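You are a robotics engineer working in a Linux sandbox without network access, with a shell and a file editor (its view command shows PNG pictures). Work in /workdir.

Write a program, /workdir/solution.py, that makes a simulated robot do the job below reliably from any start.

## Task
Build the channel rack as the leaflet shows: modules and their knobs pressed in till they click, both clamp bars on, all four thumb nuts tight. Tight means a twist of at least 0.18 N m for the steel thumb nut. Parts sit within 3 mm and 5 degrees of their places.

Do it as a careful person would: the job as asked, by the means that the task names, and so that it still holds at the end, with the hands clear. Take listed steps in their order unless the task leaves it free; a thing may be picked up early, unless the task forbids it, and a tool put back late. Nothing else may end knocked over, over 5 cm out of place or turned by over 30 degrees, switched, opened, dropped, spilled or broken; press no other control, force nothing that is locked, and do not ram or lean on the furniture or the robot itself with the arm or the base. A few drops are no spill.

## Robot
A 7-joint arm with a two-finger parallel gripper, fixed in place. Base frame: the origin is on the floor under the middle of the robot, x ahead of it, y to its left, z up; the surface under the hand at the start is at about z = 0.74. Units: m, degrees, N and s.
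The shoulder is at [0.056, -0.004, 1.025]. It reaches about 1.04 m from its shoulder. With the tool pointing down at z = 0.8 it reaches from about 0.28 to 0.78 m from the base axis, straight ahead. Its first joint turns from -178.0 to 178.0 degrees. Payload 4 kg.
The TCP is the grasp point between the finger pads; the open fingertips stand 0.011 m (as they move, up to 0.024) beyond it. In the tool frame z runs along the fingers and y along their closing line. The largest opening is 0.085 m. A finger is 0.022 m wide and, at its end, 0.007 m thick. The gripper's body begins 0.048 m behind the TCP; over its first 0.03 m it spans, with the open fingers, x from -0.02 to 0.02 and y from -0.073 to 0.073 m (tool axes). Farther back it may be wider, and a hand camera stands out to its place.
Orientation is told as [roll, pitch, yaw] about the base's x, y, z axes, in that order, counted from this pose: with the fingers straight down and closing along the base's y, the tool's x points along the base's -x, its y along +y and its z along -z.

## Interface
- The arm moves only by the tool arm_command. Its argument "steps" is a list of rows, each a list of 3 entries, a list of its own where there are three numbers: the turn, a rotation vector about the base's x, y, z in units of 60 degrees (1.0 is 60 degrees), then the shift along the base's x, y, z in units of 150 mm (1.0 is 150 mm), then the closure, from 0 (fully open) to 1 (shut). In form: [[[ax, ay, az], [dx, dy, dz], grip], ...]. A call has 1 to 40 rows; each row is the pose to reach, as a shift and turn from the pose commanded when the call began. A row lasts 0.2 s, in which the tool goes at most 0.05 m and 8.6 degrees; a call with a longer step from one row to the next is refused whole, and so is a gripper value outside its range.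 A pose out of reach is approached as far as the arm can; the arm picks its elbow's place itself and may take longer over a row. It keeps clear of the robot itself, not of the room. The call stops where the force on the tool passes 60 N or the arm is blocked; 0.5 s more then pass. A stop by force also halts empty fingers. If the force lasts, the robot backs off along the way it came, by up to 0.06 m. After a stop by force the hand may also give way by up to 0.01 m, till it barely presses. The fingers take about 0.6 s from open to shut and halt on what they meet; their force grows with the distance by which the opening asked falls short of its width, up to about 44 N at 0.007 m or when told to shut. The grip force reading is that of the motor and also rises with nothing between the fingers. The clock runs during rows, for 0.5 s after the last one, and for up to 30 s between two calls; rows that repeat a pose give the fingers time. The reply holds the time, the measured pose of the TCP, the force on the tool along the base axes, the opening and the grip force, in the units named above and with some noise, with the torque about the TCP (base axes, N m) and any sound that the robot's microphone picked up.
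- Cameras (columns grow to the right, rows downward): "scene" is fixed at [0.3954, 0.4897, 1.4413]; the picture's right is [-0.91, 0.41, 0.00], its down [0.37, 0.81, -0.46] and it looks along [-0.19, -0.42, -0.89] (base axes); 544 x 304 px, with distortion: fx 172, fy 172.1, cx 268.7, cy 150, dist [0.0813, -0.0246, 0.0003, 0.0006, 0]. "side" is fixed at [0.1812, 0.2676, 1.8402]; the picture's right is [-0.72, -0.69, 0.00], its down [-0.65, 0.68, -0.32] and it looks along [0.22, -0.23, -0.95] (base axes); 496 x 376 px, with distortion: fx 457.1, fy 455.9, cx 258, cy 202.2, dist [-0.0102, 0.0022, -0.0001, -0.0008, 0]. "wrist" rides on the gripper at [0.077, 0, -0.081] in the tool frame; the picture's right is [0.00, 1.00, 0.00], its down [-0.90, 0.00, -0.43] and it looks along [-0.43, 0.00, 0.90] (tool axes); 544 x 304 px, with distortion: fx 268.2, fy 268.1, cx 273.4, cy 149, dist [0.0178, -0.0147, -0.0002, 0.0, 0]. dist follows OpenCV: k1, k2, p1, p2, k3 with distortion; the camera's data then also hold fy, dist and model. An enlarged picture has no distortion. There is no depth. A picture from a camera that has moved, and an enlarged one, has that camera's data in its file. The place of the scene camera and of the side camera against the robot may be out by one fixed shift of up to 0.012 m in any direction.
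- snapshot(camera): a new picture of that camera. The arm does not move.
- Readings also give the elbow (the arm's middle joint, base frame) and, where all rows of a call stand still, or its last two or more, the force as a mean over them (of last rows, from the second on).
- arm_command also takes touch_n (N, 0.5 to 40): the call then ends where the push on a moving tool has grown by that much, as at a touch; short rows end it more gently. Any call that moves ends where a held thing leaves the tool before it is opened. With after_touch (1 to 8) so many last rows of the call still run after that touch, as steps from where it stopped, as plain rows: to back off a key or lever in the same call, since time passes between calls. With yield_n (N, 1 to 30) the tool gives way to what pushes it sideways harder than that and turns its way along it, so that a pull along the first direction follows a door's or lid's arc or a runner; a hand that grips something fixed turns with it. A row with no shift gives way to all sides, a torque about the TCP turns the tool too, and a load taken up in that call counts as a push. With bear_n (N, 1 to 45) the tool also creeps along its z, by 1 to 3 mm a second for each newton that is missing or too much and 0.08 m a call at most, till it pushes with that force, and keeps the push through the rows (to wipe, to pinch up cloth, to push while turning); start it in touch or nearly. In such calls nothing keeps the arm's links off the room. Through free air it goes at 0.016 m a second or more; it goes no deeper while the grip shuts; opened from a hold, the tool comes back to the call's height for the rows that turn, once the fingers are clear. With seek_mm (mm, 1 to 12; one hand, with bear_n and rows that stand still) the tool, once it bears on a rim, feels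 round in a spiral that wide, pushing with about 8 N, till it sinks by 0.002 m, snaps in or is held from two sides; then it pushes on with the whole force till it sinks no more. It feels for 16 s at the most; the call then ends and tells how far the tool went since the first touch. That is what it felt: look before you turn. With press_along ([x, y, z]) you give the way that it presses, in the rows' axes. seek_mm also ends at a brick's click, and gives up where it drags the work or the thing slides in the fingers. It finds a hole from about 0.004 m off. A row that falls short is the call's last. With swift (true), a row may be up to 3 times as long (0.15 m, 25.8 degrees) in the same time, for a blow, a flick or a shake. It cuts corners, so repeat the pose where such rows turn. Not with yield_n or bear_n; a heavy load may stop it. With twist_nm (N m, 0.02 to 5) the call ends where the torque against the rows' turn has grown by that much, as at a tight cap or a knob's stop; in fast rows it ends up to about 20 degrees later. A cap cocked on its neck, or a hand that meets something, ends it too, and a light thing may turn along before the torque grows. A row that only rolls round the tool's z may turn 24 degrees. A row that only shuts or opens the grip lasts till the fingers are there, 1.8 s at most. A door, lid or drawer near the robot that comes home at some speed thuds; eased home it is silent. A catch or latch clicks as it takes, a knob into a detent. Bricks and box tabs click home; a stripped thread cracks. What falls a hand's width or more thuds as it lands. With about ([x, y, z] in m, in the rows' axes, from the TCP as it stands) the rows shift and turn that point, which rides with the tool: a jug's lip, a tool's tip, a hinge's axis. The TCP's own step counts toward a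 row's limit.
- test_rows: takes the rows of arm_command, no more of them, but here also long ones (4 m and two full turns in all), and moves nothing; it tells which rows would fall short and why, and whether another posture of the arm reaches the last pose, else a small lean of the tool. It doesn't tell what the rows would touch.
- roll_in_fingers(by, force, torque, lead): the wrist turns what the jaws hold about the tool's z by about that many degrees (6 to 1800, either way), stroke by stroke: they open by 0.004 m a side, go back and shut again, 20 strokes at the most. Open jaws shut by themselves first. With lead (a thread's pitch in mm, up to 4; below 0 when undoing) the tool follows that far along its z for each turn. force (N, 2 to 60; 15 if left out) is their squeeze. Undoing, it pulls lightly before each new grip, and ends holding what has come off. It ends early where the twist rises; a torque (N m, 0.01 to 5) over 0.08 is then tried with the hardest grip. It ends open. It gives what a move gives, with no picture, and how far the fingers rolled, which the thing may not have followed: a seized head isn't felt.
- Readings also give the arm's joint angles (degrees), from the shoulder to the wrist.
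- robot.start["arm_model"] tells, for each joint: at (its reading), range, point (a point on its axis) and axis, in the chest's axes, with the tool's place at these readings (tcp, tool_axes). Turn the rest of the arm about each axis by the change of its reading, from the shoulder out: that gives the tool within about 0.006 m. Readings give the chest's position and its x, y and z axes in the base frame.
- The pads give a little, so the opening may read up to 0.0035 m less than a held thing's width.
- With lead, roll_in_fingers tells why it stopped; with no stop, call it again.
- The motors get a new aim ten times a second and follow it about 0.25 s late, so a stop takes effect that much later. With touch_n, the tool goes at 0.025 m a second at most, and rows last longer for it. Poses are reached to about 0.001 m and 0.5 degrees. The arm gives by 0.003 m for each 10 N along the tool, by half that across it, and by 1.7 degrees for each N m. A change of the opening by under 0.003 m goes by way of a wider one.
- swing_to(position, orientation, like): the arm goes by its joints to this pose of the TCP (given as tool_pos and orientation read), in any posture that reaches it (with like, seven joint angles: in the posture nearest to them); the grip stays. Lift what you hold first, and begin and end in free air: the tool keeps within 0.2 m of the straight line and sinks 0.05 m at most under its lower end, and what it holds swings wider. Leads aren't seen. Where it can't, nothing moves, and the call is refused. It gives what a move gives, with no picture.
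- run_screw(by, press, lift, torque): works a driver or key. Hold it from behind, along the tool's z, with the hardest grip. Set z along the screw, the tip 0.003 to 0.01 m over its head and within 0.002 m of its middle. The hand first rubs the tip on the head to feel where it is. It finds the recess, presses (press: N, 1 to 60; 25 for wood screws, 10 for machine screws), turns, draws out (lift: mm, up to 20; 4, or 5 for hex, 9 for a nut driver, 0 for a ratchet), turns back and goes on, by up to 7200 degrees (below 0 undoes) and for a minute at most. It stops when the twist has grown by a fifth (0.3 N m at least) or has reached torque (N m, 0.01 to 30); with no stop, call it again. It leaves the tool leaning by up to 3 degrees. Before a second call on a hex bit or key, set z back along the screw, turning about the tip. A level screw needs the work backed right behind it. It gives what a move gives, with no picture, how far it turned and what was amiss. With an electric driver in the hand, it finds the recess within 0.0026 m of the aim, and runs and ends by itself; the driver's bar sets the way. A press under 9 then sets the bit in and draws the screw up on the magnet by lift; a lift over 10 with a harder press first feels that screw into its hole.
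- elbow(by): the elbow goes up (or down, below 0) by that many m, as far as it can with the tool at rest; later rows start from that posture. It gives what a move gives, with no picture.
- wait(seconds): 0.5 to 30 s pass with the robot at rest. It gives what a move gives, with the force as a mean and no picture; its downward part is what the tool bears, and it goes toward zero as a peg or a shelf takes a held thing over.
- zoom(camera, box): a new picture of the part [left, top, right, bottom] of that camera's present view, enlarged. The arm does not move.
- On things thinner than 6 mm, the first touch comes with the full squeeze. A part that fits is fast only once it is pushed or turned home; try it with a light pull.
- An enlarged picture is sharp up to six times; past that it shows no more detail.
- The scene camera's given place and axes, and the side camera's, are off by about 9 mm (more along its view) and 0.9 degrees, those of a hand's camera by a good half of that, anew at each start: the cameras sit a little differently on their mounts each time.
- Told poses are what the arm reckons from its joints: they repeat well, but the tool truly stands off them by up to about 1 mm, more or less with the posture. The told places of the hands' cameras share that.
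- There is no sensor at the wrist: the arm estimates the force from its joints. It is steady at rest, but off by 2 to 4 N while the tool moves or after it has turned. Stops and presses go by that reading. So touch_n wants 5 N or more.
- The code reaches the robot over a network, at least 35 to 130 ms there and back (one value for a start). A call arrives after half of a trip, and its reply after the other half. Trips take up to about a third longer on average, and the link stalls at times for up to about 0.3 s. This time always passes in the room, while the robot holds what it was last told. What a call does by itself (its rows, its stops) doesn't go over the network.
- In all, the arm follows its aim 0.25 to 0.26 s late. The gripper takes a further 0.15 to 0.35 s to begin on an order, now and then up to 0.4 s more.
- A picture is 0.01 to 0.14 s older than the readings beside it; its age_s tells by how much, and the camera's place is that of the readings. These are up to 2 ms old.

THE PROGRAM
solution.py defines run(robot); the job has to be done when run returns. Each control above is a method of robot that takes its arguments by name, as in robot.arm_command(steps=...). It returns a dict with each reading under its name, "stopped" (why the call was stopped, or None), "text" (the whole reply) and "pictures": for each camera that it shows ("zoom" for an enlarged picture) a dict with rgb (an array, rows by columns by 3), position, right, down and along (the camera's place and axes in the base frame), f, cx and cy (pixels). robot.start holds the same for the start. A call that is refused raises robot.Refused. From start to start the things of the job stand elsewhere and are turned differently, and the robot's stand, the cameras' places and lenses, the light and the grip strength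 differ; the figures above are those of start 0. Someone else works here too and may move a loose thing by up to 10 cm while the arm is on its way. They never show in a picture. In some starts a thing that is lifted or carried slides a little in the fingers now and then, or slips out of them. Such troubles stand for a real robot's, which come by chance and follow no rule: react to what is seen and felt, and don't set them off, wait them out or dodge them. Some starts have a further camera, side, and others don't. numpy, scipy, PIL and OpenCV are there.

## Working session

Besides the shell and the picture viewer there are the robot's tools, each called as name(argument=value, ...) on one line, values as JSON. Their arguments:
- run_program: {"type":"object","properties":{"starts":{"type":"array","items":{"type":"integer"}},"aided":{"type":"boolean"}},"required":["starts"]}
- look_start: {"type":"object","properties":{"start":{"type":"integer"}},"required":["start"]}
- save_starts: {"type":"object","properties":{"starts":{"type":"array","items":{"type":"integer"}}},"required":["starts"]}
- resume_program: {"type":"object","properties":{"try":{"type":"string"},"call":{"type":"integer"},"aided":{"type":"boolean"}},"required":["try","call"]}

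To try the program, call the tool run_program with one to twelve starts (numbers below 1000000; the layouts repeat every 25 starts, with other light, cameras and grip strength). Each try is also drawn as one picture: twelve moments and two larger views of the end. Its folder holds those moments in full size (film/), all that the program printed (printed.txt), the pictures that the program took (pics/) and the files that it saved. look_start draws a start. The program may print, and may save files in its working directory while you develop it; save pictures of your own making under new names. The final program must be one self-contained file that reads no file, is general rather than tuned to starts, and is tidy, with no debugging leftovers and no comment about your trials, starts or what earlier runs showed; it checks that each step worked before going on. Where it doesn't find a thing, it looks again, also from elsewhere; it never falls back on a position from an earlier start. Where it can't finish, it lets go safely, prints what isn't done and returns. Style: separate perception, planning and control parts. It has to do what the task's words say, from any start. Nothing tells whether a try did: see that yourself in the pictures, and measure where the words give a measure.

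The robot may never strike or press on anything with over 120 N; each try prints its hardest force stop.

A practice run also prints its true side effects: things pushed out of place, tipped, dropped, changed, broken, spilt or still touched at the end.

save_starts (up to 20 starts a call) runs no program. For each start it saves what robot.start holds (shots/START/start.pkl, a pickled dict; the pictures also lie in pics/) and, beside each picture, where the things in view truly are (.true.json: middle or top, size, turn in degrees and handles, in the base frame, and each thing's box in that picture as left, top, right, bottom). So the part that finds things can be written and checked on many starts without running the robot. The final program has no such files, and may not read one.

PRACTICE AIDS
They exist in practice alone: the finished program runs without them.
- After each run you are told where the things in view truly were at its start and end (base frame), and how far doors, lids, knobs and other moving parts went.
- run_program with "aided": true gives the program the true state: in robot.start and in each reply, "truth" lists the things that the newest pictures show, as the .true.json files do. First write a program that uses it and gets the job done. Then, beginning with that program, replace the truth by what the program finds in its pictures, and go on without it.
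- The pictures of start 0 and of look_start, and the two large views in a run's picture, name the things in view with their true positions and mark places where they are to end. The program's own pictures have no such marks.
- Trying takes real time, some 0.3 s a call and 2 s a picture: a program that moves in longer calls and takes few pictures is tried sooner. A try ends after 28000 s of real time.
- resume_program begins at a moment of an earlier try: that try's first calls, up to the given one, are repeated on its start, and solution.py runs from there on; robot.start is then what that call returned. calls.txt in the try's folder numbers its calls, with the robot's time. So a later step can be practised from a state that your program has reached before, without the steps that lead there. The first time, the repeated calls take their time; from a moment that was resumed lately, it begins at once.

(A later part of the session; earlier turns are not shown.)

```bash
cd /workdir; cat src/30_kin.py src/40_plan.py
```

```text
# ======================================================================================
# Planning
# ======================================================================================

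ROW_SECONDS = 0.2


class Kinematics:
    """The arm's joint model, used to choose postures and to test reach."""

    LIMIT_MARGIN = np.array([8.0, 6.0, 8.0, 1.0, 8.0, 4.0, 8.0])

    def __init__(self, start):
        model = start["arm_model"]
        chest = pose(np.array(start["chest axes"]).T, start["chest position"])
        self.rest = np.array(model["at"], float)
        self.range = np.array(model["range"], float)
        self.points = apply(chest, model["point"])
        self.axes = unit(np.array(model["axis"]) @ chest[:3, :3].T)
        self.tool = chest @ pose(np.array(model["tool_axes"]).T, model["tcp"])
        self.column = self.points[0, :2]
        self.shoulder = np.r_[self.column, self.points[1, 2]]
        self.upper = np.linalg.norm(self.points[3] - self.points[1])
        self.fore = np.linalg.norm(self.points[5] - self.points[3])
        self.hand = np.linalg.norm(self.tool[:3, 3] - self.points[5])
        self.nearest, self.farthest = 0.25, self.upper + self.fore - 0.012

    def forward(self, joints):
        """Tool pose and Jacobian at the given joint angles."""
        frame, points, axes = np.eye(4), [], []
        for point, axis, angle in zip(self.points, self.axes, np.radians(joints - self.rest)):
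            points.append(frame[:3, :3] @ point + frame[:3, 3])
            axes.append(frame[:3, :3] @ axis)
            rotation = cv2.Rodrigues(axis * angle)[0]
            frame = frame @ pose(rotation, point - rotation @ point)
        tool = frame @ self.tool
        return tool, np.c_[np.cross(axes, tool[:3, 3] - np.array(points)), axes].T

    def azimuth(self, position):
        return bearing(np.asarray(position)[:2] - self.column)

    def spans(self, tool):
        wrist = tool[:3, 3] - self.hand * tool[:3, 2] - self.shoulder
        return np.linalg.norm(wrist[:2]) > 0.2 and self.nearest < np.linalg.norm(wrist) < self.farthest

    def drawn_in(self, tool):
        """The pose, shifted level so that the arm is neither stretched out nor has its upper arm upright."""
        wrist = tool[:3, 3] - self.hand * tool[:3, 2] - self.shoulder
        forward, up = self.upper * np.sin(np.radians(10.0)), self.upper * np.cos(np.radians(10.0))
        low = max(forward + np.sqrt(max(self.fore ** 2 - min(wrist[2] - up, 0.0) ** 2, 0.0)), self.nearest)
        high = np.sqrt(max(self.farthest ** 2 - wrist[2] ** 2, low ** 2))
        radius = np.linalg.norm(wrist[:2])
        return shift(*wrist[:2] * (np.clip(radius, low, high) / radius - 1.0)) @ tool

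    def posture(self, tool):
        """Joint angles for a tool pose with the elbow as high as it can be, or None."""
        if not self.spans(tool):
            return None
        wrist = tool[:3, 3] - self.hand * tool[:3, 2] - self.shoulder
        span, base = np.linalg.norm(wrist), bearing(wrist)
        bend = np.arccos((span ** 2 - self.upper ** 2 - self.fore ** 2) / (2 * self.upper * self.fore))
        lift = np.arccos(wrist[2] / span) - np.arctan2(self.fore * np.sin(bend), self.upper + self.fore * np.cos(bend))
        local = (turn("y", -np.degrees(lift + bend)) @ turn("z", -base) @ tool)[:3, :3]
        spin = np.degrees(np.arctan2(local[2, 1], -local[2, 0]))
        seed = np.array([base, np.degrees(lift), 0.0, np.degrees(bend), -bearing(local[:, 2]),
                         np.degrees(np.arccos(np.clip(local[2, 2], -1, 1))), wrap(180.0 - spin)])
        for swivel in (0.0, 20.0, -20.0, 40.0, -40.0):
            joints = self._solve(tool, seed, swivel)
            if joints is None:
                return None
            inside = np.minimum(joints - self.range[:, 0], self.range[:, 1] - joints) >= self.LIMIT_MARGIN
            if not inside[:6].all() or joints[5] < 10.0:
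                if swivel == 0.0:
                    return None
            elif inside[6]:
                return joints
        return None

    def _solve(self, tool, seed, swivel):
        joints, free = seed.copy(), [0, 1, 3, 4, 5, 6]
        joints[2] = swivel
        for _ in range(30):
            now, jacobian = self.forward(joints)
            error = np.r_[tool[:3, 3] - now[:3, 3], cv2.Rodrigues(tool[:3, :3] @ now[:3, :3].T)[0].ravel()]
            if np.linalg.norm(error) < 3e-4:
                return wrap(joints)
            jacobian = jacobian[:, free]
            step = np.degrees(np.linalg.solve(jacobian.T @ jacobian + 1e-6 * np.eye(6), jacobian.T @ error))
            joints[free] += step * min(1.0, 20.0 / np.abs(step).max())
        return None


def viewing_pose(target, distance, heading, slant):
    """Tool pose from which the camera sees the target above the fingers, looking outward by `slant`."""
    tool = hand_pose((0.0, 0.0, 0.0), heading, slant + 15.0)
    ray = np.array([-np.sin(np.radians(15.0)), 0.0, np.cos(np.radians(15.0))])
    return shift(*(np.asarray(target) - apply(tool, CAMERA_MOUNT[:3, 3] + distance * ray))) @ tool


def top_points(blocks, step=5 * MM):
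    """Points that cover the top faces of the boxes."""
    faces = []
    for low, high in blocks:
        xs, ys = (np.linspace(low[k], high[k], int(np.ceil((high[k] - low[k]) / step)) + 1) for k in (0, 1))
        faces.append(np.stack(np.meshgrid(xs, ys, [high[2]]), axis=-1).reshape(-1, 3))
    return np.vstack(faces)


class Scene:
    """What is known of the table: the rack, the furniture round it, and the loose and the fitted parts."""

    SHAPES = {"module": top_points(BLOCKS["module"][[0, 2, 3]]), "bar": top_points(BLOCKS["bar"]),
              "knob": np.vstack([ring(KNOB_RADIUS), ring(5 * MM, 6)]),
              "nut": np.vstack([ring(NUT_RADIUS, 24), ring(7 * MM, 8)])}
    CASE = top_points([centred(RACK)] + [centred((6 * MM, 6 * MM, 0), x, y, STUD_HEIGHT)
                                         for x, y in corners(-STUD_AT, STUD_AT)], 7 * MM)
    BOARD = top_points([centred((*LEAFLET, 0), y=LEAFLET[1] / 2)], 12 * MM)
    RIM = rectangle(*(TRAY[:2] - TRAY_WALL), step=3 * MM, trim=0.0)[:, :3]

    def __init__(self, rack):
        self.rack = rack
        self.leaflet = self.room = None
        self.trays, self.loose, self.fitted = [], [], []

    @property
    def table(self):
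        return self.rack[2, 3] - RACK[2]

    @property
    def back(self):
        """The bearing from the rack's front to its back."""
        return yaw_of(self.rack) + 90.0

    def place(self, kind, x, y=0.0):
        """Where a part belongs, at the given spot of the rack."""
        return self.rack @ shift(x, y, FITTED_HEIGHT[kind])

    def outline(self):
        """The rack's outline with what is fitted so far."""
        spots = {kind: [apply(inverse(self.rack), thing.pose[:3, 3]) for thing in self.fitted if thing.kind == kind]
                 for kind in ("module", "bar")}
        return rack_outline([round(x / SLOT_PITCH) + 3 for x, _, _ in spots["module"]],
                            [np.sign(y) for _, y, _ in spots["bar"]])

    def obstacles(self, without=None):
        foot = self.leaflet
        if foot is None:
            foot = self.rack @ shift(0.0, 0.11, -RACK[2]) @ turn("x", LEAFLET_SLOPE)
        prop = foot @ shift(y=LEAFLET[1]) @ turn("x", -2 * LEAFLET_SLOPE)
        clouds = [apply(self.rack, self.CASE), apply(foot, self.BOARD), apply(prop, self.BOARD)]
        clouds += [apply(tray, self.RIM) for tray in self.trays]
        clouds += [apply(thing.pose, self.SHAPES[thing.kind]) for thing in self.loose + self.fitted
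                   if thing is not without]
        return np.vstack(clouds)


def clearance(frame, blocks, points, enough=0.05):
    """The least distance from the boxes, held at `frame`, to the points; below 0 where they overlap."""
    local = apply(inverse(frame), points)
    least = enough
    for low, high in blocks:
        gaps = np.maximum(low - local, local - high)
        gaps = gaps[gaps.max(axis=1) < least]
        if len(gaps):
            least = min(least, (np.linalg.norm(np.maximum(gaps, 0), axis=1) + np.minimum(gaps.max(axis=1), 0)).min())
    return float(least)


def nearby(points, position, radius):
    return points[np.abs(points[:, :2] - position[:2]).max(axis=1) < radius]


def eased(seconds):
    """Shares of the way, one for each row, that start and end gently."""
    count = max(1, int(np.ceil(seconds * np.pi / 2 / ROW_SECONDS)))
    return (1 - np.cos(np.pi * np.arange(1, count + 1) / count)) / 2


def between(start, goal, shares):
    way = goal[:3, 3] - start[:3, 3]
    rotation = Rotation.from_matrix(goal[:3, :3] @ start[:3, :3].T).as_rotvec()
    return [pose(Rotation.from_rotvec(rotation * share).as_matrix() @ start[:3, :3], start[:3, 3] + way * share)
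            for share in shares]


def straight(start, goal, speed, spin):
    """Rows along the straight line between two poses."""
    seconds = max(np.linalg.norm(goal[:3, 3] - start[:3, 3]) / speed, angle_between(start, goal) / spin)
    return between(start, goal, eased(seconds))


@dataclass
class Load:
    """A part in the fingers, its pose in the tool frame and its width between the pads."""
    thing: Thing
    seat: np.ndarray
    width: float


@dataclass
class Grip:
    """A planned grasp: tool pose, width of the part there, and whether it can be fitted without a new grasp."""
    tool: np.ndarray
    width: float
    direct: bool


class Planner:
    """Chooses views, grasps and routes that the arm can reach and that clear the scene."""

    SPEED, SPIN = 0.22, 40.0
    HOVER = 70 * MM

    def __init__(self, kinematics, scene):
        self.kinematics, self.scene = kinematics, scene

    def arc(self, start, goal, wrist_angle, pace):
        """Rows that swing the tool round the arm's column without winding the last joint past its stop."""
        def polar(tool):
            azimuth = self.kinematics.azimuth(tool[:3, 3])
            radius = np.linalg.norm(tool[:2, 3] - self.kinematics.column)
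            return np.array([azimuth, radius, tool[2, 3], wrap(yaw_of(tool) - azimuth)])

        first, last = polar(start), polar(goal)
        first[3] = wrist_angle + wrap(first[3] - wrist_angle)
        leans = [(turn("z", -yaw_of(tool)) @ tool)[:3, :3] for tool in (start, goal)]
        lean = Rotation.from_matrix(leans[1] @ leans[0].T).as_rotvec()
        way = last - first
        length = np.linalg.norm([np.radians(way[0]) * max(first[1], last[1]), way[1], way[2]])
        angle = np.hypot(way[0] + way[3], np.degrees(np.linalg.norm(lean)))
        rows = []
        for share in eased(max(length / self.SPEED, angle / self.SPIN) / pace):
            azimuth, radius, height, twist = first + share * way
            rows.append(upright((*self.kinematics.column, height), azimuth) @ upright((radius, 0.0, 0.0), twist)
                        @ pose(Rotation.from_rotvec(lean * share).as_matrix() @ leans[0]))
        return rows

    def route(self, start, wrist_angle, goal, opening, load=None):
        """The lowest rows that go up, across and down to the goal clear of everything, or None."""
        points = self.scene.obstacles(load and load.thing)
        blocks, pace = hand_blocks(opening), 0.7 if load else 1.0

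        def room(tool):
            near = nearby(points, tool[:3, 3], 0.35)
            gap = clearance(tool, blocks, near)
            return min(gap, clearance(tool @ load.seat, BLOCKS[load.thing.kind], near)) if load else gap

        floor = min(room(start), room(goal), 10 * MM) - 2 * MM
        low, high = sorted((start[2, 3], goal[2, 3]))
        for height in [low] + list(high + np.array([0.0, 0.02, 0.04, 0.07, 0.1, 0.14, 0.2, 0.28])):
            ends = [raised(tool, max(height - tool[2, 3], 0.0)) for tool in (start, goal)]
            across = [self.kinematics.drawn_in(tool) for tool in self.arc(*ends, wrist_angle, pace)]
            if not all(room(tool) > 20 * MM for tool in across[::2] + across[-1:]):
                continue
            ends = [self.kinematics.drawn_in(tool) for tool in ends]
            up, down = (straight(a, b, self.SPEED * pace, self.SPIN) for a, b in ((start, ends[0]), (ends[1], goal)))
            if all(room(tool) > floor for tool in up + down):
                return up + across + down
        return None

    def usable(self, tool, opening, margin=20 * MM, without=None):
        return (self.kinematics.spans(tool) and self.kinematics.posture(tool) is not None
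                and clearance(tool, hand_blocks(opening), self.scene.obstacles(without)) > margin)

    def view(self, target, distance, headings, slants, opening):
        """The first of the given viewing poses that the arm can take, or None."""
        poses = [viewing_pose(target, distance, heading, slant) for slant in slants for heading in headings]
        poses.sort(key=lambda tool: apart(tool, self.kinematics.drawn_in(tool)) > 0.02)
        return next((tool for tool in poses if self.usable(tool, opening)), None)

    def grasps(self, thing):
        """Every way to take the part, as (cost, tool pose, width of the part there)."""
        if thing.kind == "module":
            frame = thing.pose @ shift(0.0, HANDLE_Y, 3 * MM)
            ways = [(cost, frame @ turn("z", heading), HANDLE[0] if heading % 180 else HANDLE[1])
                    for cost, heading in ((0.0, 90), (8.0, -90), (6.0, 0), (6.0, 180))]
        elif thing.kind == "bar":
            ways = [(0.0, thing.pose @ upright((x, 0.0, 1.5 * MM - BAR[2]), heading), BAR[1])
                    for x in (-SLOT_PITCH / 2, SLOT_PITCH / 2) for heading in (0, 180)]
        else:
            depth, width = (13 * MM, 2 * KNOB_RADIUS) if thing.kind == "knob" else (9.5 * MM, 2 * NUT_RADIUS)
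            frame = upright(thing.pose[:3, 3] - depth * UP, self.kinematics.azimuth(thing.pose[:3, 3]))
            ways = [(abs(heading) / 60 + abs(x) / MM, frame @ turn("z", heading) @ shift(x=x), width)
                    for heading in range(-150, 151, 10) for x in (0.0, -3 * MM, 3 * MM)]
        for (cost, frame, width), lean in itertools.product(ways, range(-45, 46, 5)):
            corner = np.clip(lean / 20, -1, 1) * 6 * MM
            lift = (FINGER_HALF_WIDTH - abs(corner)) * abs(np.sin(np.radians(lean)))
            tool = frame @ hand_pose((0.0, 0.0, lift), 0.0, lean) @ shift(corner, 0.0, -fingertip(width))
            yield cost + abs(lean) / (3 if lean > 0 else 2), tool, width

    def room_for_hand(self, tool, opening, points):
        """The room round the fingers, up to 6 mm, on the way down to a pose; the body needs 6 mm more."""
        stops = [raised(tool, height) for height in (0.0, self.HOVER / 2, self.HOVER)]
        if not all(self.kinematics.spans(stop) for stop in stops):
            return -1.0
        fingers, body = np.split(hand_blocks(opening), [8])
        return min(min(clearance(stop, fingers, points, 6 * MM), clearance(stop, body, points, 12 * MM) - 6 * MM)
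                   for stop in stops)

    def delivery(self, kind, seat, width, place, points):
        """The part's pose at its place, turned as its symmetry allows so that the hand fits there, or None."""
        if kind in ("knob", "nut"):
            natural = self.scene.back - yaw_of(place @ inverse(seat))
            turns = natural + np.array([0.0, 20.0, -20.0, 45.0, -45.0, 90.0, -90.0])
        else:
            turns = (0.0, 180.0) if kind == "bar" else (0.0,)
        for angle in turns:
            tool = place @ turn("z", angle) @ inverse(seat)
            if self.room_for_hand(tool, width + 8 * MM, points) > 1.0 * MM and self.kinematics.posture(tool) is not None:
                return place @ turn("z", angle)
        return None

    def grasp(self, thing, place):
        """The best reachable grip that leaves room round the hand, or None."""
        obstacles = self.scene.obstacles(thing)
        points, points_there = (nearby(obstacles, frame[:3, 3], 0.35) for frame in (thing.pose, place))
        best, least = None, np.inf
        for cost, tool, width in sorted(self.grasps(thing), key=lambda option: option[0]):
            if cost >= least:
                break
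            room = self.room_for_hand(tool, width + 14 * MM, points)
            cost += 2.0 * (6.0 - room / MM)
            if room < 1.0 * MM or cost >= least or self.kinematics.posture(tool) is None:
                continue
            if thing.kind == "nut":
                direct = tool[2, 2] < -0.999
            else:
                direct = self.delivery(thing.kind, inverse(tool) @ thing.pose, width, place, points_there) is not None
            cost += 0.0 if direct else 15.0
            if cost < least:
                best, least = Grip(tool, width, direct), cost
        return best

    def resting_place(self, load, home):
        """A clear spot within easy reach to set the load down on, as the part's pose there, or None."""
        thing, scene = load.thing, self.scene
        points = scene.obstacles(thing)
        spine, radius = ([(0, y, 0) for y in (-0.04, 0, 0.04)], 0.03) if thing.kind == "module" else ([(0, 0, 0)], 0.022)
        places = []
        for x, y in itertools.product(np.arange(-0.48, 0.481, 0.015), np.arange(-0.2, 0.121, 0.015)):
            spot = apply(scene.rack, (x, y, HEIGHT[thing.kind] + TRAY_FLOOR - RACK[2]))
            reach = np.linalg.norm(spot[:2] - self.kinematics.column)
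            for twist in (0.0, 45.0, -45.0, 90.0, -90.0) if thing.kind == "module" else (0.0,):
                place = upright(spot, self.kinematics.azimuth(spot) + twist - yaw_of(inverse(load.seat)))
                if 0.38 < reach < 0.66 and scene.room.at(apply(place, spine)).min() > radius:
                    places.append((apart(place, thing.pose) + abs(twist) / 900 + max(reach - 0.58, 0.0) * 3, place))
        for _, place in sorted(places, key=lambda option: option[0]):
            tool = place @ inverse(load.seat)
            if clearance(place, BLOCKS[thing.kind] + [[0, 0, -1], [0, 0, 1]], points) < 18 * MM:
                continue
            if self.usable(tool, 0.04, 12 * MM, thing) and self.kinematics.spans(raised(tool, self.HOVER)):
                grip = self.grasp(replace(thing, pose=place), home)
                if grip is not None and grip.direct:
                    return place
        return None
```

```bash
cd /workdir; cat src/20_vision.py; cat tools/dev.py
```

```text
# ======================================================================================
# Perception
# ======================================================================================


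class View:
    """One undistorted picture of the hand camera, with the hand's pose when it was taken."""

    def __init__(self, picture, opening, correction=None):
        axes = np.c_[picture["right"], picture["down"], picture["along"]]
        self.told = pose(Rotation.from_matrix(axes).as_matrix(), picture["position"])
        self.tool = self.told @ inverse(CAMERA_MOUNT)
        self.rgb = np.ascontiguousarray(picture["rgb"], np.float32)
        self.f, self.centre = float(picture["f"]), np.array([picture["cx"], picture["cy"]], float)
        self.opening = opening
        self.calibrate(correction)

    def calibrate(self, correction):
        """Applies the camera's true seat on its mount and masks the fingers."""
        self.camera = self.told if correction is None else self.told @ correction
        self.eye = self.camera[:3, 3]
        self.clear = np.ones(self.rgb.shape[:2], np.uint8)
        margin = 9 * MM if correction is None else 1.2 * MM
        for low, high in finger_blocks(self.opening):
            self.cover(self.tool, low - margin, high + margin)

    def cover(self, frame, low, high):
        """Masks what a box hides."""
        pixels, depth = self.project(apply(frame, corners(low, high)))
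        if depth.min() > 0.005:
            cv2.fillConvexPoly(self.clear, cv2.convexHull(np.clip(pixels, -2e4, 2e4).astype(np.int32)), 0)

    def project(self, points):
        local = (np.asarray(points) - self.eye) @ self.camera[:3, :3]
        depth = local[..., 2]
        return self.centre + self.f * local[..., :2] / np.maximum(depth, 1e-3)[..., None], depth

    def sample(self, pixels, image=None):
        """Colours at the given pixels (rows by columns by 2) and whether they are in clear view."""
        grid = np.clip(pixels, -1e4, 1e4).astype(np.float32)
        colours = cv2.remap(self.rgb if image is None else image, grid, None, cv2.INTER_LINEAR,
                            borderMode=cv2.BORDER_REPLICATE)
        return colours, cv2.remap(self.clear, grid, None, cv2.INTER_NEAREST) > 0

    def colours(self, frame, points):
        """Colours of those points of a frame that are in clear view."""
        colours, clear = self.sample(self.project(apply(frame, points))[0][None])
        return colours[clear]

    def pixel_size(self, point):
        return float(max(self.project(point)[1], 0.02)) / self.f

    def rectify(self, frame, half_x, half_y, cell):
        """The picture laid onto the frame's xy plane; rows run along y and the middle is its origin."""
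        xs = np.arange(-round(half_x / cell), round(half_x / cell) + 1) * cell
        ys = np.arange(-round(half_y / cell), round(half_y / cell) + 1) * cell
        plane = frame[:3, 3] + xs[None, :, None] * frame[:3, 0] + ys[:, None, None] * frame[:3, 1]
        blur = 0.45 * cell / self.pixel_size(frame[:3, 3])
        image = cv2.GaussianBlur(self.rgb, (0, 0), blur) if blur > 0.5 else self.rgb
        pixels, depth = self.project(plane)
        colours, clear = self.sample(pixels, image)
        return colours, clear & (depth > 0.02)


def edge_field(image, clear):
    """Per cell, the edge's direction as a doubled-angle vector whose length saturates at 1."""
    smooth = cv2.GaussianBlur(image, (0, 0), 0.7)
    gx, gy = cv2.Sobel(smooth, cv2.CV_32F, 1, 0) / 8, cv2.Sobel(smooth, cv2.CV_32F, 0, 1) / 8
    xx, yy, xy = (gx * gx).sum(axis=2), (gy * gy).sum(axis=2), (gx * gy).sum(axis=2)
    inner = cv2.erode(clear.astype(np.uint8), np.ones((3, 3), np.uint8)) > 0
    grain = np.median((xx + yy)[inner]) if inner.any() else 0.0
    weight = inner / (xx + yy + np.clip(12.0 * grain, 16.0, 150.0))
    return np.dstack([(xx - yy) * weight, 2 * xy * weight]).astype(np.float32)


def match_scores(edges, outline, eye, cell):
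    """How well the outline, shifted to each cell, lies on edges of its own direction (-1 to 1)."""
    def flatten(points):
        return eye[:2] + (points[:, :2] - eye[:2]) * (eye[2] / (eye[2] - points[:, 2]))[:, None]

    spots = flatten(outline[:, :3])
    along = flatten(outline[:, :3] + 1e-4 * outline[:, 3:]) - spots
    doubled = 2 * np.arctan2(along[:, 1], along[:, 0]) + np.pi
    reach = np.ceil(np.abs(spots).max(axis=0) / cell).astype(int) + 1
    kernel = np.zeros((2 * reach[1] + 2, 2 * reach[0] + 2, 2), np.float32)
    place = spots / cell + reach
    base = np.floor(place).astype(int)
    for offset in itertools.product((0, 1), repeat=2):
        share = np.prod(1 - np.abs(place - base - offset), axis=1) / len(spots)
        np.add.at(kernel, (base[:, 1] + offset[1], base[:, 0] + offset[0]),
                  share[:, None] * np.c_[np.cos(doubled), np.sin(doubled)])
    return sum(cv2.filter2D(edges[..., k], -1, kernel[..., k], anchor=tuple(int(r) for r in reach),
                            borderType=cv2.BORDER_CONSTANT) for k in (0, 1))


def search(views, shape, guess, radius, yaws=(0.0,), cell=None, count=1, spacing=20 * MM):
    """The best places of a shape in the guess's plane, as (score, pose), best first."""
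    eye = apply(inverse(guess), views[0].eye)
    radius = np.broadcast_to(radius, 2)
    outlines = []
    for yaw in yaws:
        spin = turn("z", yaw)
        outline = shape(apply(inverse(spin), eye))
        outlines.append(np.c_[apply(spin, outline[:, :3]), apply(spin, outline[:, 3:])])
    half = np.abs(np.vstack(outlines)[:, :2]).max(axis=0) + 6 * MM + radius
    cell = cell or max(0.9 * views[0].pixel_size(guess[:3, 3]), half.max() / 220, 0.3 * MM)
    planes = [view.rectify(guess, half[0], half[1], cell) for view in views]
    edges = sum(edge_field(*plane) for plane in planes)
    edges /= np.maximum(np.sum([clear for _, clear in planes], axis=0), 1)[..., None]
    best, best_yaw = np.full(edges.shape[:2], -1.0, np.float32), np.zeros(edges.shape[:2], np.float32)
    for yaw, outline in zip(yaws, outlines):
        scores = match_scores(edges, outline, eye, cell)
        best_yaw[scores > best] = yaw
        best = np.maximum(best, scores)
    ys, xs = (np.indices(best.shape) - np.array(best.shape)[:, None, None] // 2) * cell
    best[(np.abs(xs) > radius[0] + cell / 2) | (np.abs(ys) > radius[1] + cell / 2)] = -1.0
    found = []
    for _ in range(count):
        at = np.unravel_index(np.argmax(best), best.shape)
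        found.append((float(best[at]), guess @ upright((xs[at], ys[at], 0.0), float(best_yaw[at]))))
        best[np.hypot(xs - xs[at], ys - ys[at]) < spacing] = -1.0
    return found


@dataclass
class Fit:
    """A fitted pose, the share of the visible outline that lies on edges, and the pictures' information."""
    pose: np.ndarray
    support: float
    seen: float
    information: np.ndarray


def edge_offsets(view, outline, frame, reach):
    """For each visible outline point: the offset to the nearest edge, its weight and its Jacobian."""
    points = apply(frame, outline[:, :3])
    pixels, depth = view.project(points)
    along = view.project(points + 1e-4 * outline[:, 3:] @ frame[:3, :3].T)[0] - pixels
    along = unit(along)
    normal = np.c_[-along[:, 1], along[:, 0]]
    size = np.maximum(depth, 0.02) / view.f
    span = max(3, int(np.ceil(reach / np.median(size)))) + 3
    steps = np.arange(-span, span + 1.0)
    grid = pixels[:, None] + steps[None, :, None] * normal[:, None]
    strips = [view.sample(grid + side * along[:, None]) for side in (-1.5, 0.0, 1.5)]
    visible = strips[1][1][:, span - 3:span + 4].all(axis=1) & (depth > 0.02)
    slope = cv2.filter2D(sum(strip for strip, _ in strips) / 3, -1, np.array([[-1, -2.5, 0, 2.5, 1]], np.float32) / 9,
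                         borderType=cv2.BORDER_REPLICATE)
    strength = np.linalg.norm(slope, axis=2) * strips[1][1]
    left, middle, right = strength[:, :-2], strength[:, 1:-1], strength[:, 2:]
    peak = (middle >= left) & (middle > right) & (middle > 3.0)
    where = steps[1:-1] + 0.5 * (left - right) / np.minimum(left - 2 * middle + right, -1e-6)
    width = np.maximum(reach / size, 1.2)[:, None]
    merit = peak * np.sqrt(middle) * np.exp(-0.5 * np.minimum((where / width) ** 2, 50.0)) * (np.abs(where) < 2 * width)
    rows, chosen = np.arange(len(points)), merit.argmax(axis=1)
    contrast = middle[rows, chosen]
    weight = (merit[rows, chosen] > 0) * contrast / (contrast + 8.0)

    slant = np.sum(normal * (pixels - view.centre), axis=1) / view.f
    push = (np.c_[normal, -slant] @ view.camera[:3, :3].T @ frame[:3, :3]) / size[:, None]
    jacobian = np.c_[push, np.cross(outline[:, :3], push)]
    offset = np.where(weight > 0, where[rows, chosen], 0.0)
    return offset[visible], weight[visible], jacobian[visible], size[visible]


def fit_pose(views, shape, start, spread, prior=None, reaches=(1.5 * MM, 0.8 * MM, 0.5 * MM, 0.35 * MM)):
    """Refines a pose on the edges in the pictures.

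    `spread` tells how far it may differ from `prior`: x, y, z in mm and three turns in degrees.
    """
    prior = start if prior is None else prior
    stiffness = np.diag(1 / np.r_[np.array(spread[:3]) * MM, np.radians(spread[3:])] ** 2)
    frame, support, seen, information = start, 0.0, 0.0, np.zeros((6, 6))
    for reach in reaches:
        outlines = [shape(apply(inverse(frame), view.eye)) for view in views]
        parts = [edge_offsets(view, outline, frame, reach) for view, outline in zip(views, outlines)]
        offset, weight, jacobian, size = (np.concatenate(column) for column in zip(*parts))
        if len(offset) < 8:
            return Fit(frame, 0.0, 0.0, np.zeros((6, 6)))
        scale = np.maximum(0.5 * reach / size, 0.5)
        noise = np.maximum(0.4 * MM / size, 1.0)
        drift, step = to_twist(inverse(prior) @ frame), np.zeros(6)
        for _ in range(5):
            trust = weight / (1 + ((offset - jacobian @ step) / scale) ** 2) / noise ** 2
            information = jacobian.T @ (jacobian * trust[:, None])
            step = np.linalg.solve(information + stiffness, jacobian.T @ (trust * offset) - stiffness @ drift)
        frame = frame @ from_twist(step)
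        support = float(np.mean((weight > 0) & (np.abs(offset - jacobian @ step) < np.maximum(noise, reach / size))))
        seen = len(offset) / max(len(outline) for outline in outlines)
    return Fit(frame, support, seen, information)


def calibrate_hand_camera(views, fits):
    """The camera's seat on its mount and the rack's pose, from fits of the rack in several views."""
    slack = np.diag(np.r_[[0.4 * MM] * 3, [0.0015] * 3] ** 2)
    seen = [inverse(view.camera) @ fit.pose for view, fit in zip(views, fits)]
    whiteners = [np.linalg.cholesky(np.linalg.inv(4 * np.linalg.inv(fit.information) + slack)).T for fit in fits]
    first = upright(fits[0].pose[:3, 3], yaw_of(fits[0].pose))

    def unpack(x):
        return from_twist(x[:6] * 1e-3), first @ from_twist(np.r_[x[6:9], 0.0, 0.0, x[9]] * 1e-3)

    def misfit(x):
        correction, rack = unpack(x)
        return np.concatenate([whiten @ to_twist(inverse(view.told @ correction @ local) @ rack)
                               for view, local, whiten in zip(views, seen, whiteners)] + [x[:3] / 6.0, x[3:6] / 12.0])

    solution = least_squares(misfit, np.zeros(10), loss="soft_l1", f_scale=2.0)
    return *unpack(solution.x), float(np.sqrt(np.mean(solution.fun ** 2)))


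# ---- Finding the parts ---------------------------------------------------------------


@dataclass(eq=False)
class Thing:
    """A part as last seen: its kind, pose, colour name, mean colour and how well it matched."""
    kind: str
    pose: np.ndarray
    rgb: np.ndarray
    quality: float
    colour: str = ""

    def __str__(self):
        return f"{self.colour} {self.kind}".strip()


def ground_point(view, height, pixel):
    ray = view.camera[:3, :3] @ np.r_[(np.array(pixel) - view.centre) / view.f, 1.0]
    return view.eye + ray * (height - view.eye[2]) / min(ray[2], -0.3)


def field_of_view(view, height):
    """The middle (as a level pose) and half sizes of what the view shows at the given height."""
    rows, columns = view.clear.shape
    middle = upright(ground_point(view, height, (columns / 2, rows / 2)), yaw_of(view.camera))
    ends = apply(inverse(middle), [ground_point(view, height, p) for p in corners((0, 0), (columns, rows))])
    low, high = np.clip(ends.min(axis=0), -0.4, 0.4), np.clip(ends.max(axis=0), -0.4, 0.4)
    return middle @ shift(*(low + high) / 2), (high - low)[:2] / 2


def showing(views, frame, points, share=0.7):
    """The views that show most of the given points."""
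    return [view for view in views if len(view.colours(frame, points)) >= share * len(points)]


def chroma(rgb):
    return (np.max(rgb, axis=-1) - np.min(rgb, axis=-1)) / (np.max(rgb, axis=-1) + 10.0)


def hue(rgb):
    return float(cv2.cvtColor(np.array([[rgb]], np.float32), cv2.COLOR_RGB2HSV)[0, 0, 0])


def paint(views, frame, points):
    """The colour at the points in the view with the least glare, and how evenly they are coloured."""
    samples = [view.colours(frame, points) for view in views]
    samples = [sample for sample in samples if len(sample) > len(points) / 3]
    if not samples:
        return np.zeros(3), 0.0
    middles = [np.median(sample, axis=0) for sample in samples]
    even = [np.mean(np.linalg.norm(sample - middle, axis=1) < 18 + 0.16 * np.linalg.norm(middle))
            for sample, middle in zip(samples, middles)]
    return max(middles, key=chroma), float(np.median(even))


def distinct(candidates, spacing):
    """The best of (score, pose) pairs that lie at least `spacing` apart."""
    kept = []
    for score, frame in sorted(candidates, key=lambda candidate: -candidate[0]):
        if all(apart(frame, other) > spacing for _, other in kept):
            kept.append((score, frame))
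    return kept


def ring(radius, count=20):
    return circle(radius, count=count)[:, :3]


PAINT_SPOTS = {
    "module": MM * np.array([(x, y, 0) for x in (-16, 16) for y in range(-60, 11, 10)]
                            + [(x, y, 0) for x in (-16, -8, 0, 8, 16) for y in (60, -12, -59)]),
    "knob": ring(7.2 * MM),
    "nut": np.vstack([ring(6 * MM), ring(10 * MM)]),
    "bar": MM * np.array([(x, y, 0) for x in range(-150, 151, 20) for y in (-4, 4)]),
}


def check_module(views, score, frame):
    """The module at a candidate place, with its way round read from the handle, or None."""
    views = showing(views, frame, PAINT_SPOTS["module"], 0.6)
    if paint(views, frame, PAINT_SPOTS["module"])[1] < 0.5:
        return None
    frame = fit_pose(views, plate_outline, frame, (10, 10, 1, 1, 1, 5), reaches=(3 * MM, 2 * MM, MM)).pose
    rgb, even = paint(views, frame, PAINT_SPOTS["module"])
    if even < 0.75:
        return None
    ways = [frame, frame @ turn("z", 180.0)]
    handles = [max(search([view], handle_outline, way, 2.5 * MM, cell=0.8 * MM)[0][0] for view in views)
               for way in ways]
    fit = fit_pose(views, whole_module_outline, ways[int(np.argmax(handles))], (10, 10, 0.5, 0.5, 0.5, 5),
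                   reaches=(1.5 * MM, MM))
    if max(handles) < 0.35 or abs(handles[0] - handles[1]) < 0.15 or fit.support < 0.6:
        return None
    return Thing("module", fit.pose, rgb, (score + even + fit.support + max(handles)) / 4)


def check_round(kind, views, score, frame):
    """The knob or nut at a candidate place, or None."""
    views = showing(views, frame, PAINT_SPOTS[kind], 0.8)
    if not views:
        return None
    fit = fit_pose(views, knob_outline if kind == "knob" else nut_outline, frame, (5, 5, 1, 0.01, 0.01, 0.01),
                   reaches=(2 * MM, MM, MM))
    rgb, even = paint(views, fit.pose, PAINT_SPOTS[kind])
    if kind == "knob":
        plausible = score > 0.62 and fit.support > 0.55 and chroma(rgb) > 0.12
    else:
        plausible = score > 0.75 and fit.support > 0.4 and chroma(rgb) < 0.24
    return Thing(kind, fit.pose, rgb, (score + even + fit.support) / 3) if plausible and even > 0.7 else None


def find_things(kind, views, table):
    """The upright modules, knobs or nuts that the views show, best first."""
    shape, yaws, cell = {"module": (plate_outline, np.arange(0.0, 180.0, 4.0), 2 * MM),
                         "knob": (knob_face_outline, (0.0,), MM), "nut": (nut_face_outline, (0.0,), MM)}[kind]
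    candidates = []
    for view in views:
        middle, radius = field_of_view(view, table + TRAY_FLOOR / 2 + HEIGHT[kind])
        candidates += search([view], shape, middle, radius, yaws, cell, count=8, spacing=15 * cell)
    things = [check_module(views, score, frame) if kind == "module" else check_round(kind, views, score, frame)
              for score, frame in distinct([c for c in candidates if c[0] > 0.5], 3 * MM)]
    kept = []
    for thing in sorted(filter(None, things), key=lambda thing: -thing.quality):
        if all(apart(thing.pose, other.pose) > 17 * cell for other in kept):
            kept.append(thing)
    return kept


OUTLINES = {"module": whole_module_outline, "knob": knob_outline, "nut": nut_outline, "bar": bar_outline}
FINE = (1.2 * MM, 0.7 * MM, 0.45 * MM, 0.3 * MM)


def measure(kind, views, expected, radius, spread, turns=(0.0,)):
    """A fit of a part that lies within `radius` of the expected pose."""
    _, start = search(views[:1], OUTLINES[kind], expected, radius, turns)[0]
    return fit_pose(views, OUTLINES[kind], start, spread, reaches=(2 * MM, *FINE) if kind == "module" else FINE)


def find_bars(views, near, radius, yaws):
    """The bars that lie level near the given pose."""
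    bars = []
    for score, frame in search(views, bar_outline, near, radius, yaws, 1.5 * MM, count=2, spacing=18 * MM):
        fit = fit_pose(views, bar_outline, frame, (10, 10, 3, 0.01, 0.5, 5), reaches=(2 * MM, 1.5 * MM, 1.2 * MM))
        rgb, _ = paint(views, fit.pose, PAINT_SPOTS["bar"])
        if score > 0.7 and fit.support > 0.7 and chroma(rgb) < 0.24:
            bars.append(Thing("bar", fit.pose, rgb, score))
    return bars


def find_rack(view, outline, near):
    """The rack's pose, if the view shows most of it, with its front toward the side of `near`'s front."""
    for _, frame in search([view], outline, near, (0.35, 0.2), np.arange(-90.0, 90.0, 2.0), 2.5 * MM, count=3):
        fit = fit_pose([view], outline, frame, (20, 20, 10, 1.5, 1.5, 3), reaches=np.array([4, 3, 2, 1.5, 1]) * MM)
        if fit.support > 0.74 and fit.seen > 0.8:
            return upright(fit.pose[:3, 3], yaw_of(fit.pose))
    return None


def find_trays(views, rack):
    middle = rack @ shift(z=TRAY[2] - RACK[2])
    found = search(views, tray_outline, middle, (0.45, 0.15), np.arange(-24.0, 24.1), 1.5 * MM, count=2, spacing=0.25)
    fits = [fit_pose(views, tray_outline, frame, (10, 10, 1, 0.01, 0.01, 5), reaches=(1.5 * MM, MM))
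            for score, frame in found if score > 0.4]
    return [fit.pose for fit in fits if fit.support > 0.65]


class Room:
    """For each spot of the table, how far round it the pictures show plain, empty surface."""

    HALF, CELL = (0.6, 0.3), 2 * MM

    def __init__(self, views, rack):
        self.frame = rack @ shift(z=TRAY_FLOOR - RACK[2])
        planes = [view.rectify(self.frame, *self.HALF, self.CELL) for view in views]
        seen = np.sum([clear for _, clear in planes], axis=0)
        edges = sum(np.linalg.norm(edge_field(*plane), axis=2) for plane in planes) / np.maximum(seen, 1)
        plain = (cv2.GaussianBlur(edges, (0, 0), 1.0) < 0.22) & (seen > 0)
        self.radius = cv2.distanceTransform(plain.astype(np.uint8), cv2.DIST_L2, 5) * self.CELL

    def at(self, points):
        cells = np.round((apply(inverse(self.frame), points)[:, :2] + self.HALF) / self.CELL).astype(int)
        return self.radius[cells[:, 1], cells[:, 0]]


def find_leaflet(view, rack):
    """The pose of the leaflet's foot, or None."""
    guesses = [rack @ upright((0.0, y, -RACK[2]), yaw) @ turn("x", LEAFLET_SLOPE)
               for y in np.arange(0.09, 0.26, 0.012) for yaw in np.arange(-12.0, 12.1, 3.0)]
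    _, frame = max((search([view], leaflet_outline, guess, (0.13, 6 * MM), cell=3 * MM)[0] for guess in guesses),
                   key=lambda found: found[0])
    fit = fit_pose([view], leaflet_outline, frame, (30, 3, 30, 1, 8, 1), reaches=(8 * MM, 5 * MM, 3 * MM, 2 * MM, MM))
    return fit.pose if fit.support > 0.7 else None


HUES = {"red": 5.0, "orange": 23.0, "yellow": 48.0, "green": 122.0, "blue": 221.0, "purple": 276.0}


def colour_cost(rgb, name):
    if name == "white":
        return 400.0 * max(chroma(rgb) - 0.15, 0.0) + 0.5 * max(120.0 - np.max(rgb), 0.0)
    return abs(wrap(hue(rgb) - HUES[name])) + 400.0 * max(0.24 - chroma(rgb), 0.0)


def name_colours(things, names):
    """Gives each name to at most one of the things, and returns those that got one."""
    if not things:
        return []
    costs = np.array([[min(colour_cost(thing.rgb, name), 60.0) ** 2 + 400.0 * (1.0 - thing.quality) for name in names]
                      for thing in things])
    named = []
    for row, column in zip(*linear_sum_assignment(costs)):
        if colour_cost(things[row].rgb, names[column]) < 60.0:
            things[row].colour = names[column]
            named.append(things[row])
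    return named


import glob,pickle,sys,time,os,re
exec(compile(''.join(open(f).read() for f in sorted(glob.glob('/workdir/src/*.py'))),'solution','exec'))
np.set_printoptions(precision=2,suppress=True,linewidth=200)
def pv(T): return np.r_[T[:3,3]*1e3,Rotation.from_matrix(T[:3,:3]).as_euler('xyz',degrees=True)]
def draw(view,shape=None,T=None,im=None,col=(0,255,0),k=1):
    if im is None:
        im=view.rgb.clip(0,255).astype(np.uint8)[:,:,::-1].copy()
        cs,_=cv2.findContours(1-view.clear,cv2.RETR_LIST,cv2.CHAIN_APPROX_NONE)
        cv2.drawContours(im,cs,-1,(255,0,255),1)
        if k!=1: im=cv2.resize(im,None,fx=k,fy=k,interpolation=cv2.INTER_CUBIC)
    if shape is not None:
        o=shape(apply(inverse(T),view.eye)); px,_=view.project(apply(T,o[:,:3]))
        for u,v in (px+.5)*k-.5:
            if 0<=u<im.shape[1]-1 and 0<=v<im.shape[0]-1: im[int(round(v)),int(round(u))]=col
    return im
def sheet(ims,cols,out='/workdir/view/a.png'):
    H=max(i.shape[0] for i in ims);W=max(i.shape[1] for i in ims)
    ims=[cv2.copyMakeBorder(i,0,H-i.shape[0],0,W-i.shape[1],0) for i in ims]
    while len(ims)%cols: ims.append(ims[0]*0)
    cv2.imwrite(out,np.vstack([np.hstack(ims[i:i+cols]) for i in range(0,len(ims),cols)]))
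def label(im,t): cv2.putText(im,str(t),(3,14),0,0.5,(0,0,0),3); cv2.putText(im,str(t),(3,14),0,0.5,(0,255,255),1); return im
sys.path.insert(0,'/workdir/tools'); from truth import truth
def mkview(d,C='keep'):
    v=View.__new__(View); v.__dict__.update(d); v.rgb=d['rgb'].astype(np.float32)
    v.calibrate(inverse(v.told)@v.camera if isinstance(C,str) else C); return v
def load(run):
    D=pickle.load(open(f'/workdir/runs/{run}/data.pkl','rb'))
    for k in D:
        if isinstance(D[k],list): D[k]=[mkview(d,D['C']) for d in D[k]]
    return D
def mosaic(views,F,hx=.6,hy=.33,cell=.001):
    out=None
    for v in views:
        im,ok=v.rectify(F,hx,hy,cell)
        ys,xs=(np.indices(ok.shape)-np.array(ok.shape)[:,None,None]//2)*cell
        e=apply(inverse(F),v.eye); w=np.where(ok,1/(np.hypot(xs-e[0],ys-e[1])+.01),0)
        if out is None: out=im*0; W=w*0
        out[w>W]=im[w>W]; W=np.maximum(W,w)
    return out[::-1,:,::-1].clip(0,255).astype(np.uint8).copy()
def views(run,first=0,last=10**9):
    out=[]
    with open(f'/workdir/runs/{run}/views.pkl','rb') as f:
        while True:
            try: d=pickle.load(f)
            except EOFError: break
            if first<=d['call']<=last:
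                v=mkview(d,None if np.allclose(d['told'],d['camera']) else 'keep'); out.append(v)
    return out
```

```bash
cd /workdir; for s in 0 1; do echo == $s; cut -c1-260 runs/015_start$s/log.txt; done
```

```text
== 0
[54 101s] saved survey
[56 122s] close look white module d [-0.18 -0.8  -0.5   1.09  0.98 -0.08] sup 0.93 seen 0.84
[59 126s] gripped white module [ 33.98   0.16  27.31 180.     0.    90.09] 12.0 0.0
[62 136s] in hand white module d [ 0.01  0.74  0.31  0.24 -0.01  0.1 ] sup 1.00 seen 0.44
[63 136s] rack None d [-0.26  0.71  0.3   0.06  0.04  0.11] sup 0.94 seen 0.36
[64 138s] entry white module [-0.32  0.21  0.14  0.81 -0.35 -3.97]
[65 139s] entered -0.3 [ 0.4  0.  -1.7]
[66 142s] arm_command 12 {'touch_n': 22.0} pos [451.4  82.1 834.4] F [1.2, 1.2, -4.7] M [0.03, -0.09, -0.17] w 0.012 | stopped in row 12: the force on the tool changed by as much as was asked; t | heard: snap 
[66 142s] pressed -0.1   snap [ 1.2  1.2 -4.7]
[68 145s] saved whitemodule
[70 148s] close look red module d [ 0.28 -0.1  -0.74  0.49 -0.86 -0.26] sup 0.90 seen 0.85
[73 154s] gripped red module [ 33.51  -0.03  27.67 179.8    0.1   90.4 ] 12.0 0.0
[75 156s] arm_command 19 {} pos [343.5 207.  849.9] F [-1.0, 1.1, 0.8] M [-0.17, -0.27, 0.03] w 0.0 | stopped in row 1: the held thing left the tool; the commanded pose is now t | 
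[75 156s] Traceback (most recent call last):
  File "solution.py", line 1501, in run
    fit(th,sc.place(kind,slot_x(LEAFLET_ORDER.index(c)),y)); save(w,c+kind)
    ~~~^^^^^^^^^^^^^^^^^^^^^^^^^^^^^^^^^^^^^^^^^^^^^^^^^^^^
  File "solution.py", line 1420, in fit_module
    home = self.bring(thing, place, MODULE_HEIGHT + 10 * MM)
  File "solution.py", line 1390, in bring
    self.travel(raised(place, height) @ inverse(load.seat))
    ~~~~~~~~~~~^^^^^^^^^^^^^^^^^^^^^^^^^^^^^^^^^^^^^^^^^^^^
  File "solution.py", line 1246, in travel
    raise Trouble("the arm stopped on its way")
<run_path>.Trouble: the arm stopped on its way

[76 156s] saved fail
== 1
[53 84s] saved survey
[55 104s] close look white module d [ 0.07 -1.54 -0.99  1.05  0.41  0.  ] sup 0.86 seen 0.78
[58 109s] gripped white module [  37.12   -0.07   22.82 -169.9    -0.16   89.79] 12.0 10.000000000000085
[62 120s] in hand white module d [ 0.34  0.41  0.3  -0.01 -0.   -0.18] sup 0.97 seen 0.47
[63 120s] rack None d [-0.    0.23  0.21  0.02 -0.01  0.05] sup 1.00 seen 0.27
[64 122s] entry white module [-0.02  0.11 -0.09  0.01 -0.56 -1.06]
[65 123s] entered -0.4 [-1.  -0.9 -3.4]
[66 126s] arm_command 12 {'touch_n': 22.0} pos [ 527.  -282.8  841.8] F [0.9, 0.7, 2.6] M [-0.1, 0.21, -0.09] w 0.012 | stopped in row 10: the force on the tool changed by as much as was asked; t | 
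[66 126s] pressed 7.1    [0.9 0.7 2.6]
[68 129s] saved whitemodule
[71 139s] close look red module d [ 0.52 -0.38 -0.6  -0.29  0.41 -0.05] sup 0.94 seen 0.85
[74 144s] gripped red module [  34.88   -0.04   27.37 -179.5    -0.1    90.01] 12.0 0.0
[79 160s] in hand red module d [ 0.18  0.09 -0.09 -0.69 -0.    0.22] sup 0.98 seen 0.46
[80 160s] rack None d [ 0.11  0.05 -0.25 -0.1  -0.09  0.03] sup 0.90 seen 0.37
[81 161s] entry red module [ 0.65 -0.7   0.23 -0.2  -6.78 -2.79]
[82 163s] entered -0.9 [ 0.4 -0.4 -1. ]
[83 166s] arm_command 12 {'touch_n': 22.0} pos [ 497.8 -313.1  832.7] F [-5.3, 3.5, 17.0] M [-0.01, 0.28, -0.08] w 0.012 | None | heard: snap
[83 166s] pressed -0.5   snap [-5.3  3.5 17. ]
[85 169s] saved redmodule
[88 179s] close look yellow module d [ 0.53 -0.97  0.43 -0.09  0.89  0.07] sup 0.85 seen 0.78
[91 184s] gripped yellow module [  37.26    0.45   23.22 -169.9    -0.4    90.01] 12.0 9.99999999999994
[95 200s] in hand yellow module d [-0.12  0.13  0.52 -0.05 -0.   -0.03] sup 0.97 seen 0.47
[96 200s] rack None d [ 0.31  0.17  0.12 -0.04 -0.04  0.03] sup 0.86 seen 0.39
[97 201s] entry yellow module [-0.06  0.46  0.21 -4.35 -3.67  1.45]
[98 202s] entered 0.0 [ 1.4  0.  -3.5]
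[99 205s] arm_command 12 {'touch_n': 22.0} pos [ 464.6 -339.4  842.1] F [-2.4, 1.7, 0.2] M [-0.17, -0.48, -0.05] w 0.012 | stopped in row 10: the force on the tool changed by as much as was asked; t | 
[99 205s] pressed 7.4    [-2.4  1.7  0.2]
[101 208s] saved yellowmodule
[103 212s] close look blue module d [ 0.37 -1.2  -0.35  0.39  1.34 -0.05] sup 1.00 seen 0.85
[106 217s] gripped blue module [  33.56   -0.15   27.12 -179.6     0.1    90.17] 12.0 0.0
[109 225s] in hand blue module d [ 0.36 -0.43  0.59  0.46  0.    0.16] sup 0.93 seen 0.46
[110 225s] rack None d [-0.2   0.41 -0.12 -0.06  0.01  0.06] sup 0.77 seen 0.47
[111 227s] entry blue module [ 0.73 -0.03  0.31  1.54 -3.11 -1.84]
[112 228s] entered -0.6 [ 1.2 -0.1 -2.5]
[113 231s] arm_command 12 {'touch_n': 22.0} pos [ 434.  -367.5  841.5] F [0.4, 1.8, 1.1] M [-0.22, 0.12, -0.27] w 0.012 | stopped in row 10: the force on the tool changed by as much as was asked; t | 
[113 231s] pressed 8.4    [0.4 1.8 1.1]
[115 234s] saved bluemodule
[117 242s] close look orange module d [ 1.18 -0.42  0.26 -0.56  1.54  0.25] sup 0.87 seen 0.85
[120 246s] gripped orange module [  34.75    0.37   26.48 -179.8     0.2    90.03] 12.0 0.0
[122 249s] arm_command 40 {} pos [ 635.8 -235.9  846.5] F [1.5, 0.5, 0.2] M [-0.03, 0.31, -0.07] w 0.0 | stopped in row 1: the held thing left the tool; the commanded pose is now t | 
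[122 249s] Traceback (most recent call last):
  File "solution.py", line 1501, in run
    fit(th,sc.place(kind,slot_x(LEAFLET_ORDER.index(c)),y)); save(w,c+kind)
    ~~~^^^^^^^^^^^^^^^^^^^^^^^^^^^^^^^^^^^^^^^^^^^^^^^^^^^^
  File "solution.py", line 1420, in fit_module
    home = self.bring(thing, place, MODULE_HEIGHT + 10 * MM)
  File "solution.py", line 1390, in bring
    self.travel(raised(place, height) @ inverse(load.seat))
    ~~~~~~~~~~~^^^^^^^^^^^^^^^^^^^^^^^^^^^^^^^^^^^^^^^^^^^^
  File "solution.py", line 1246, in travel
    raise Trouble("the arm stopped on its way")
<run_path>.Trouble: the arm stopped on its way

[123 249s] saved fail
```

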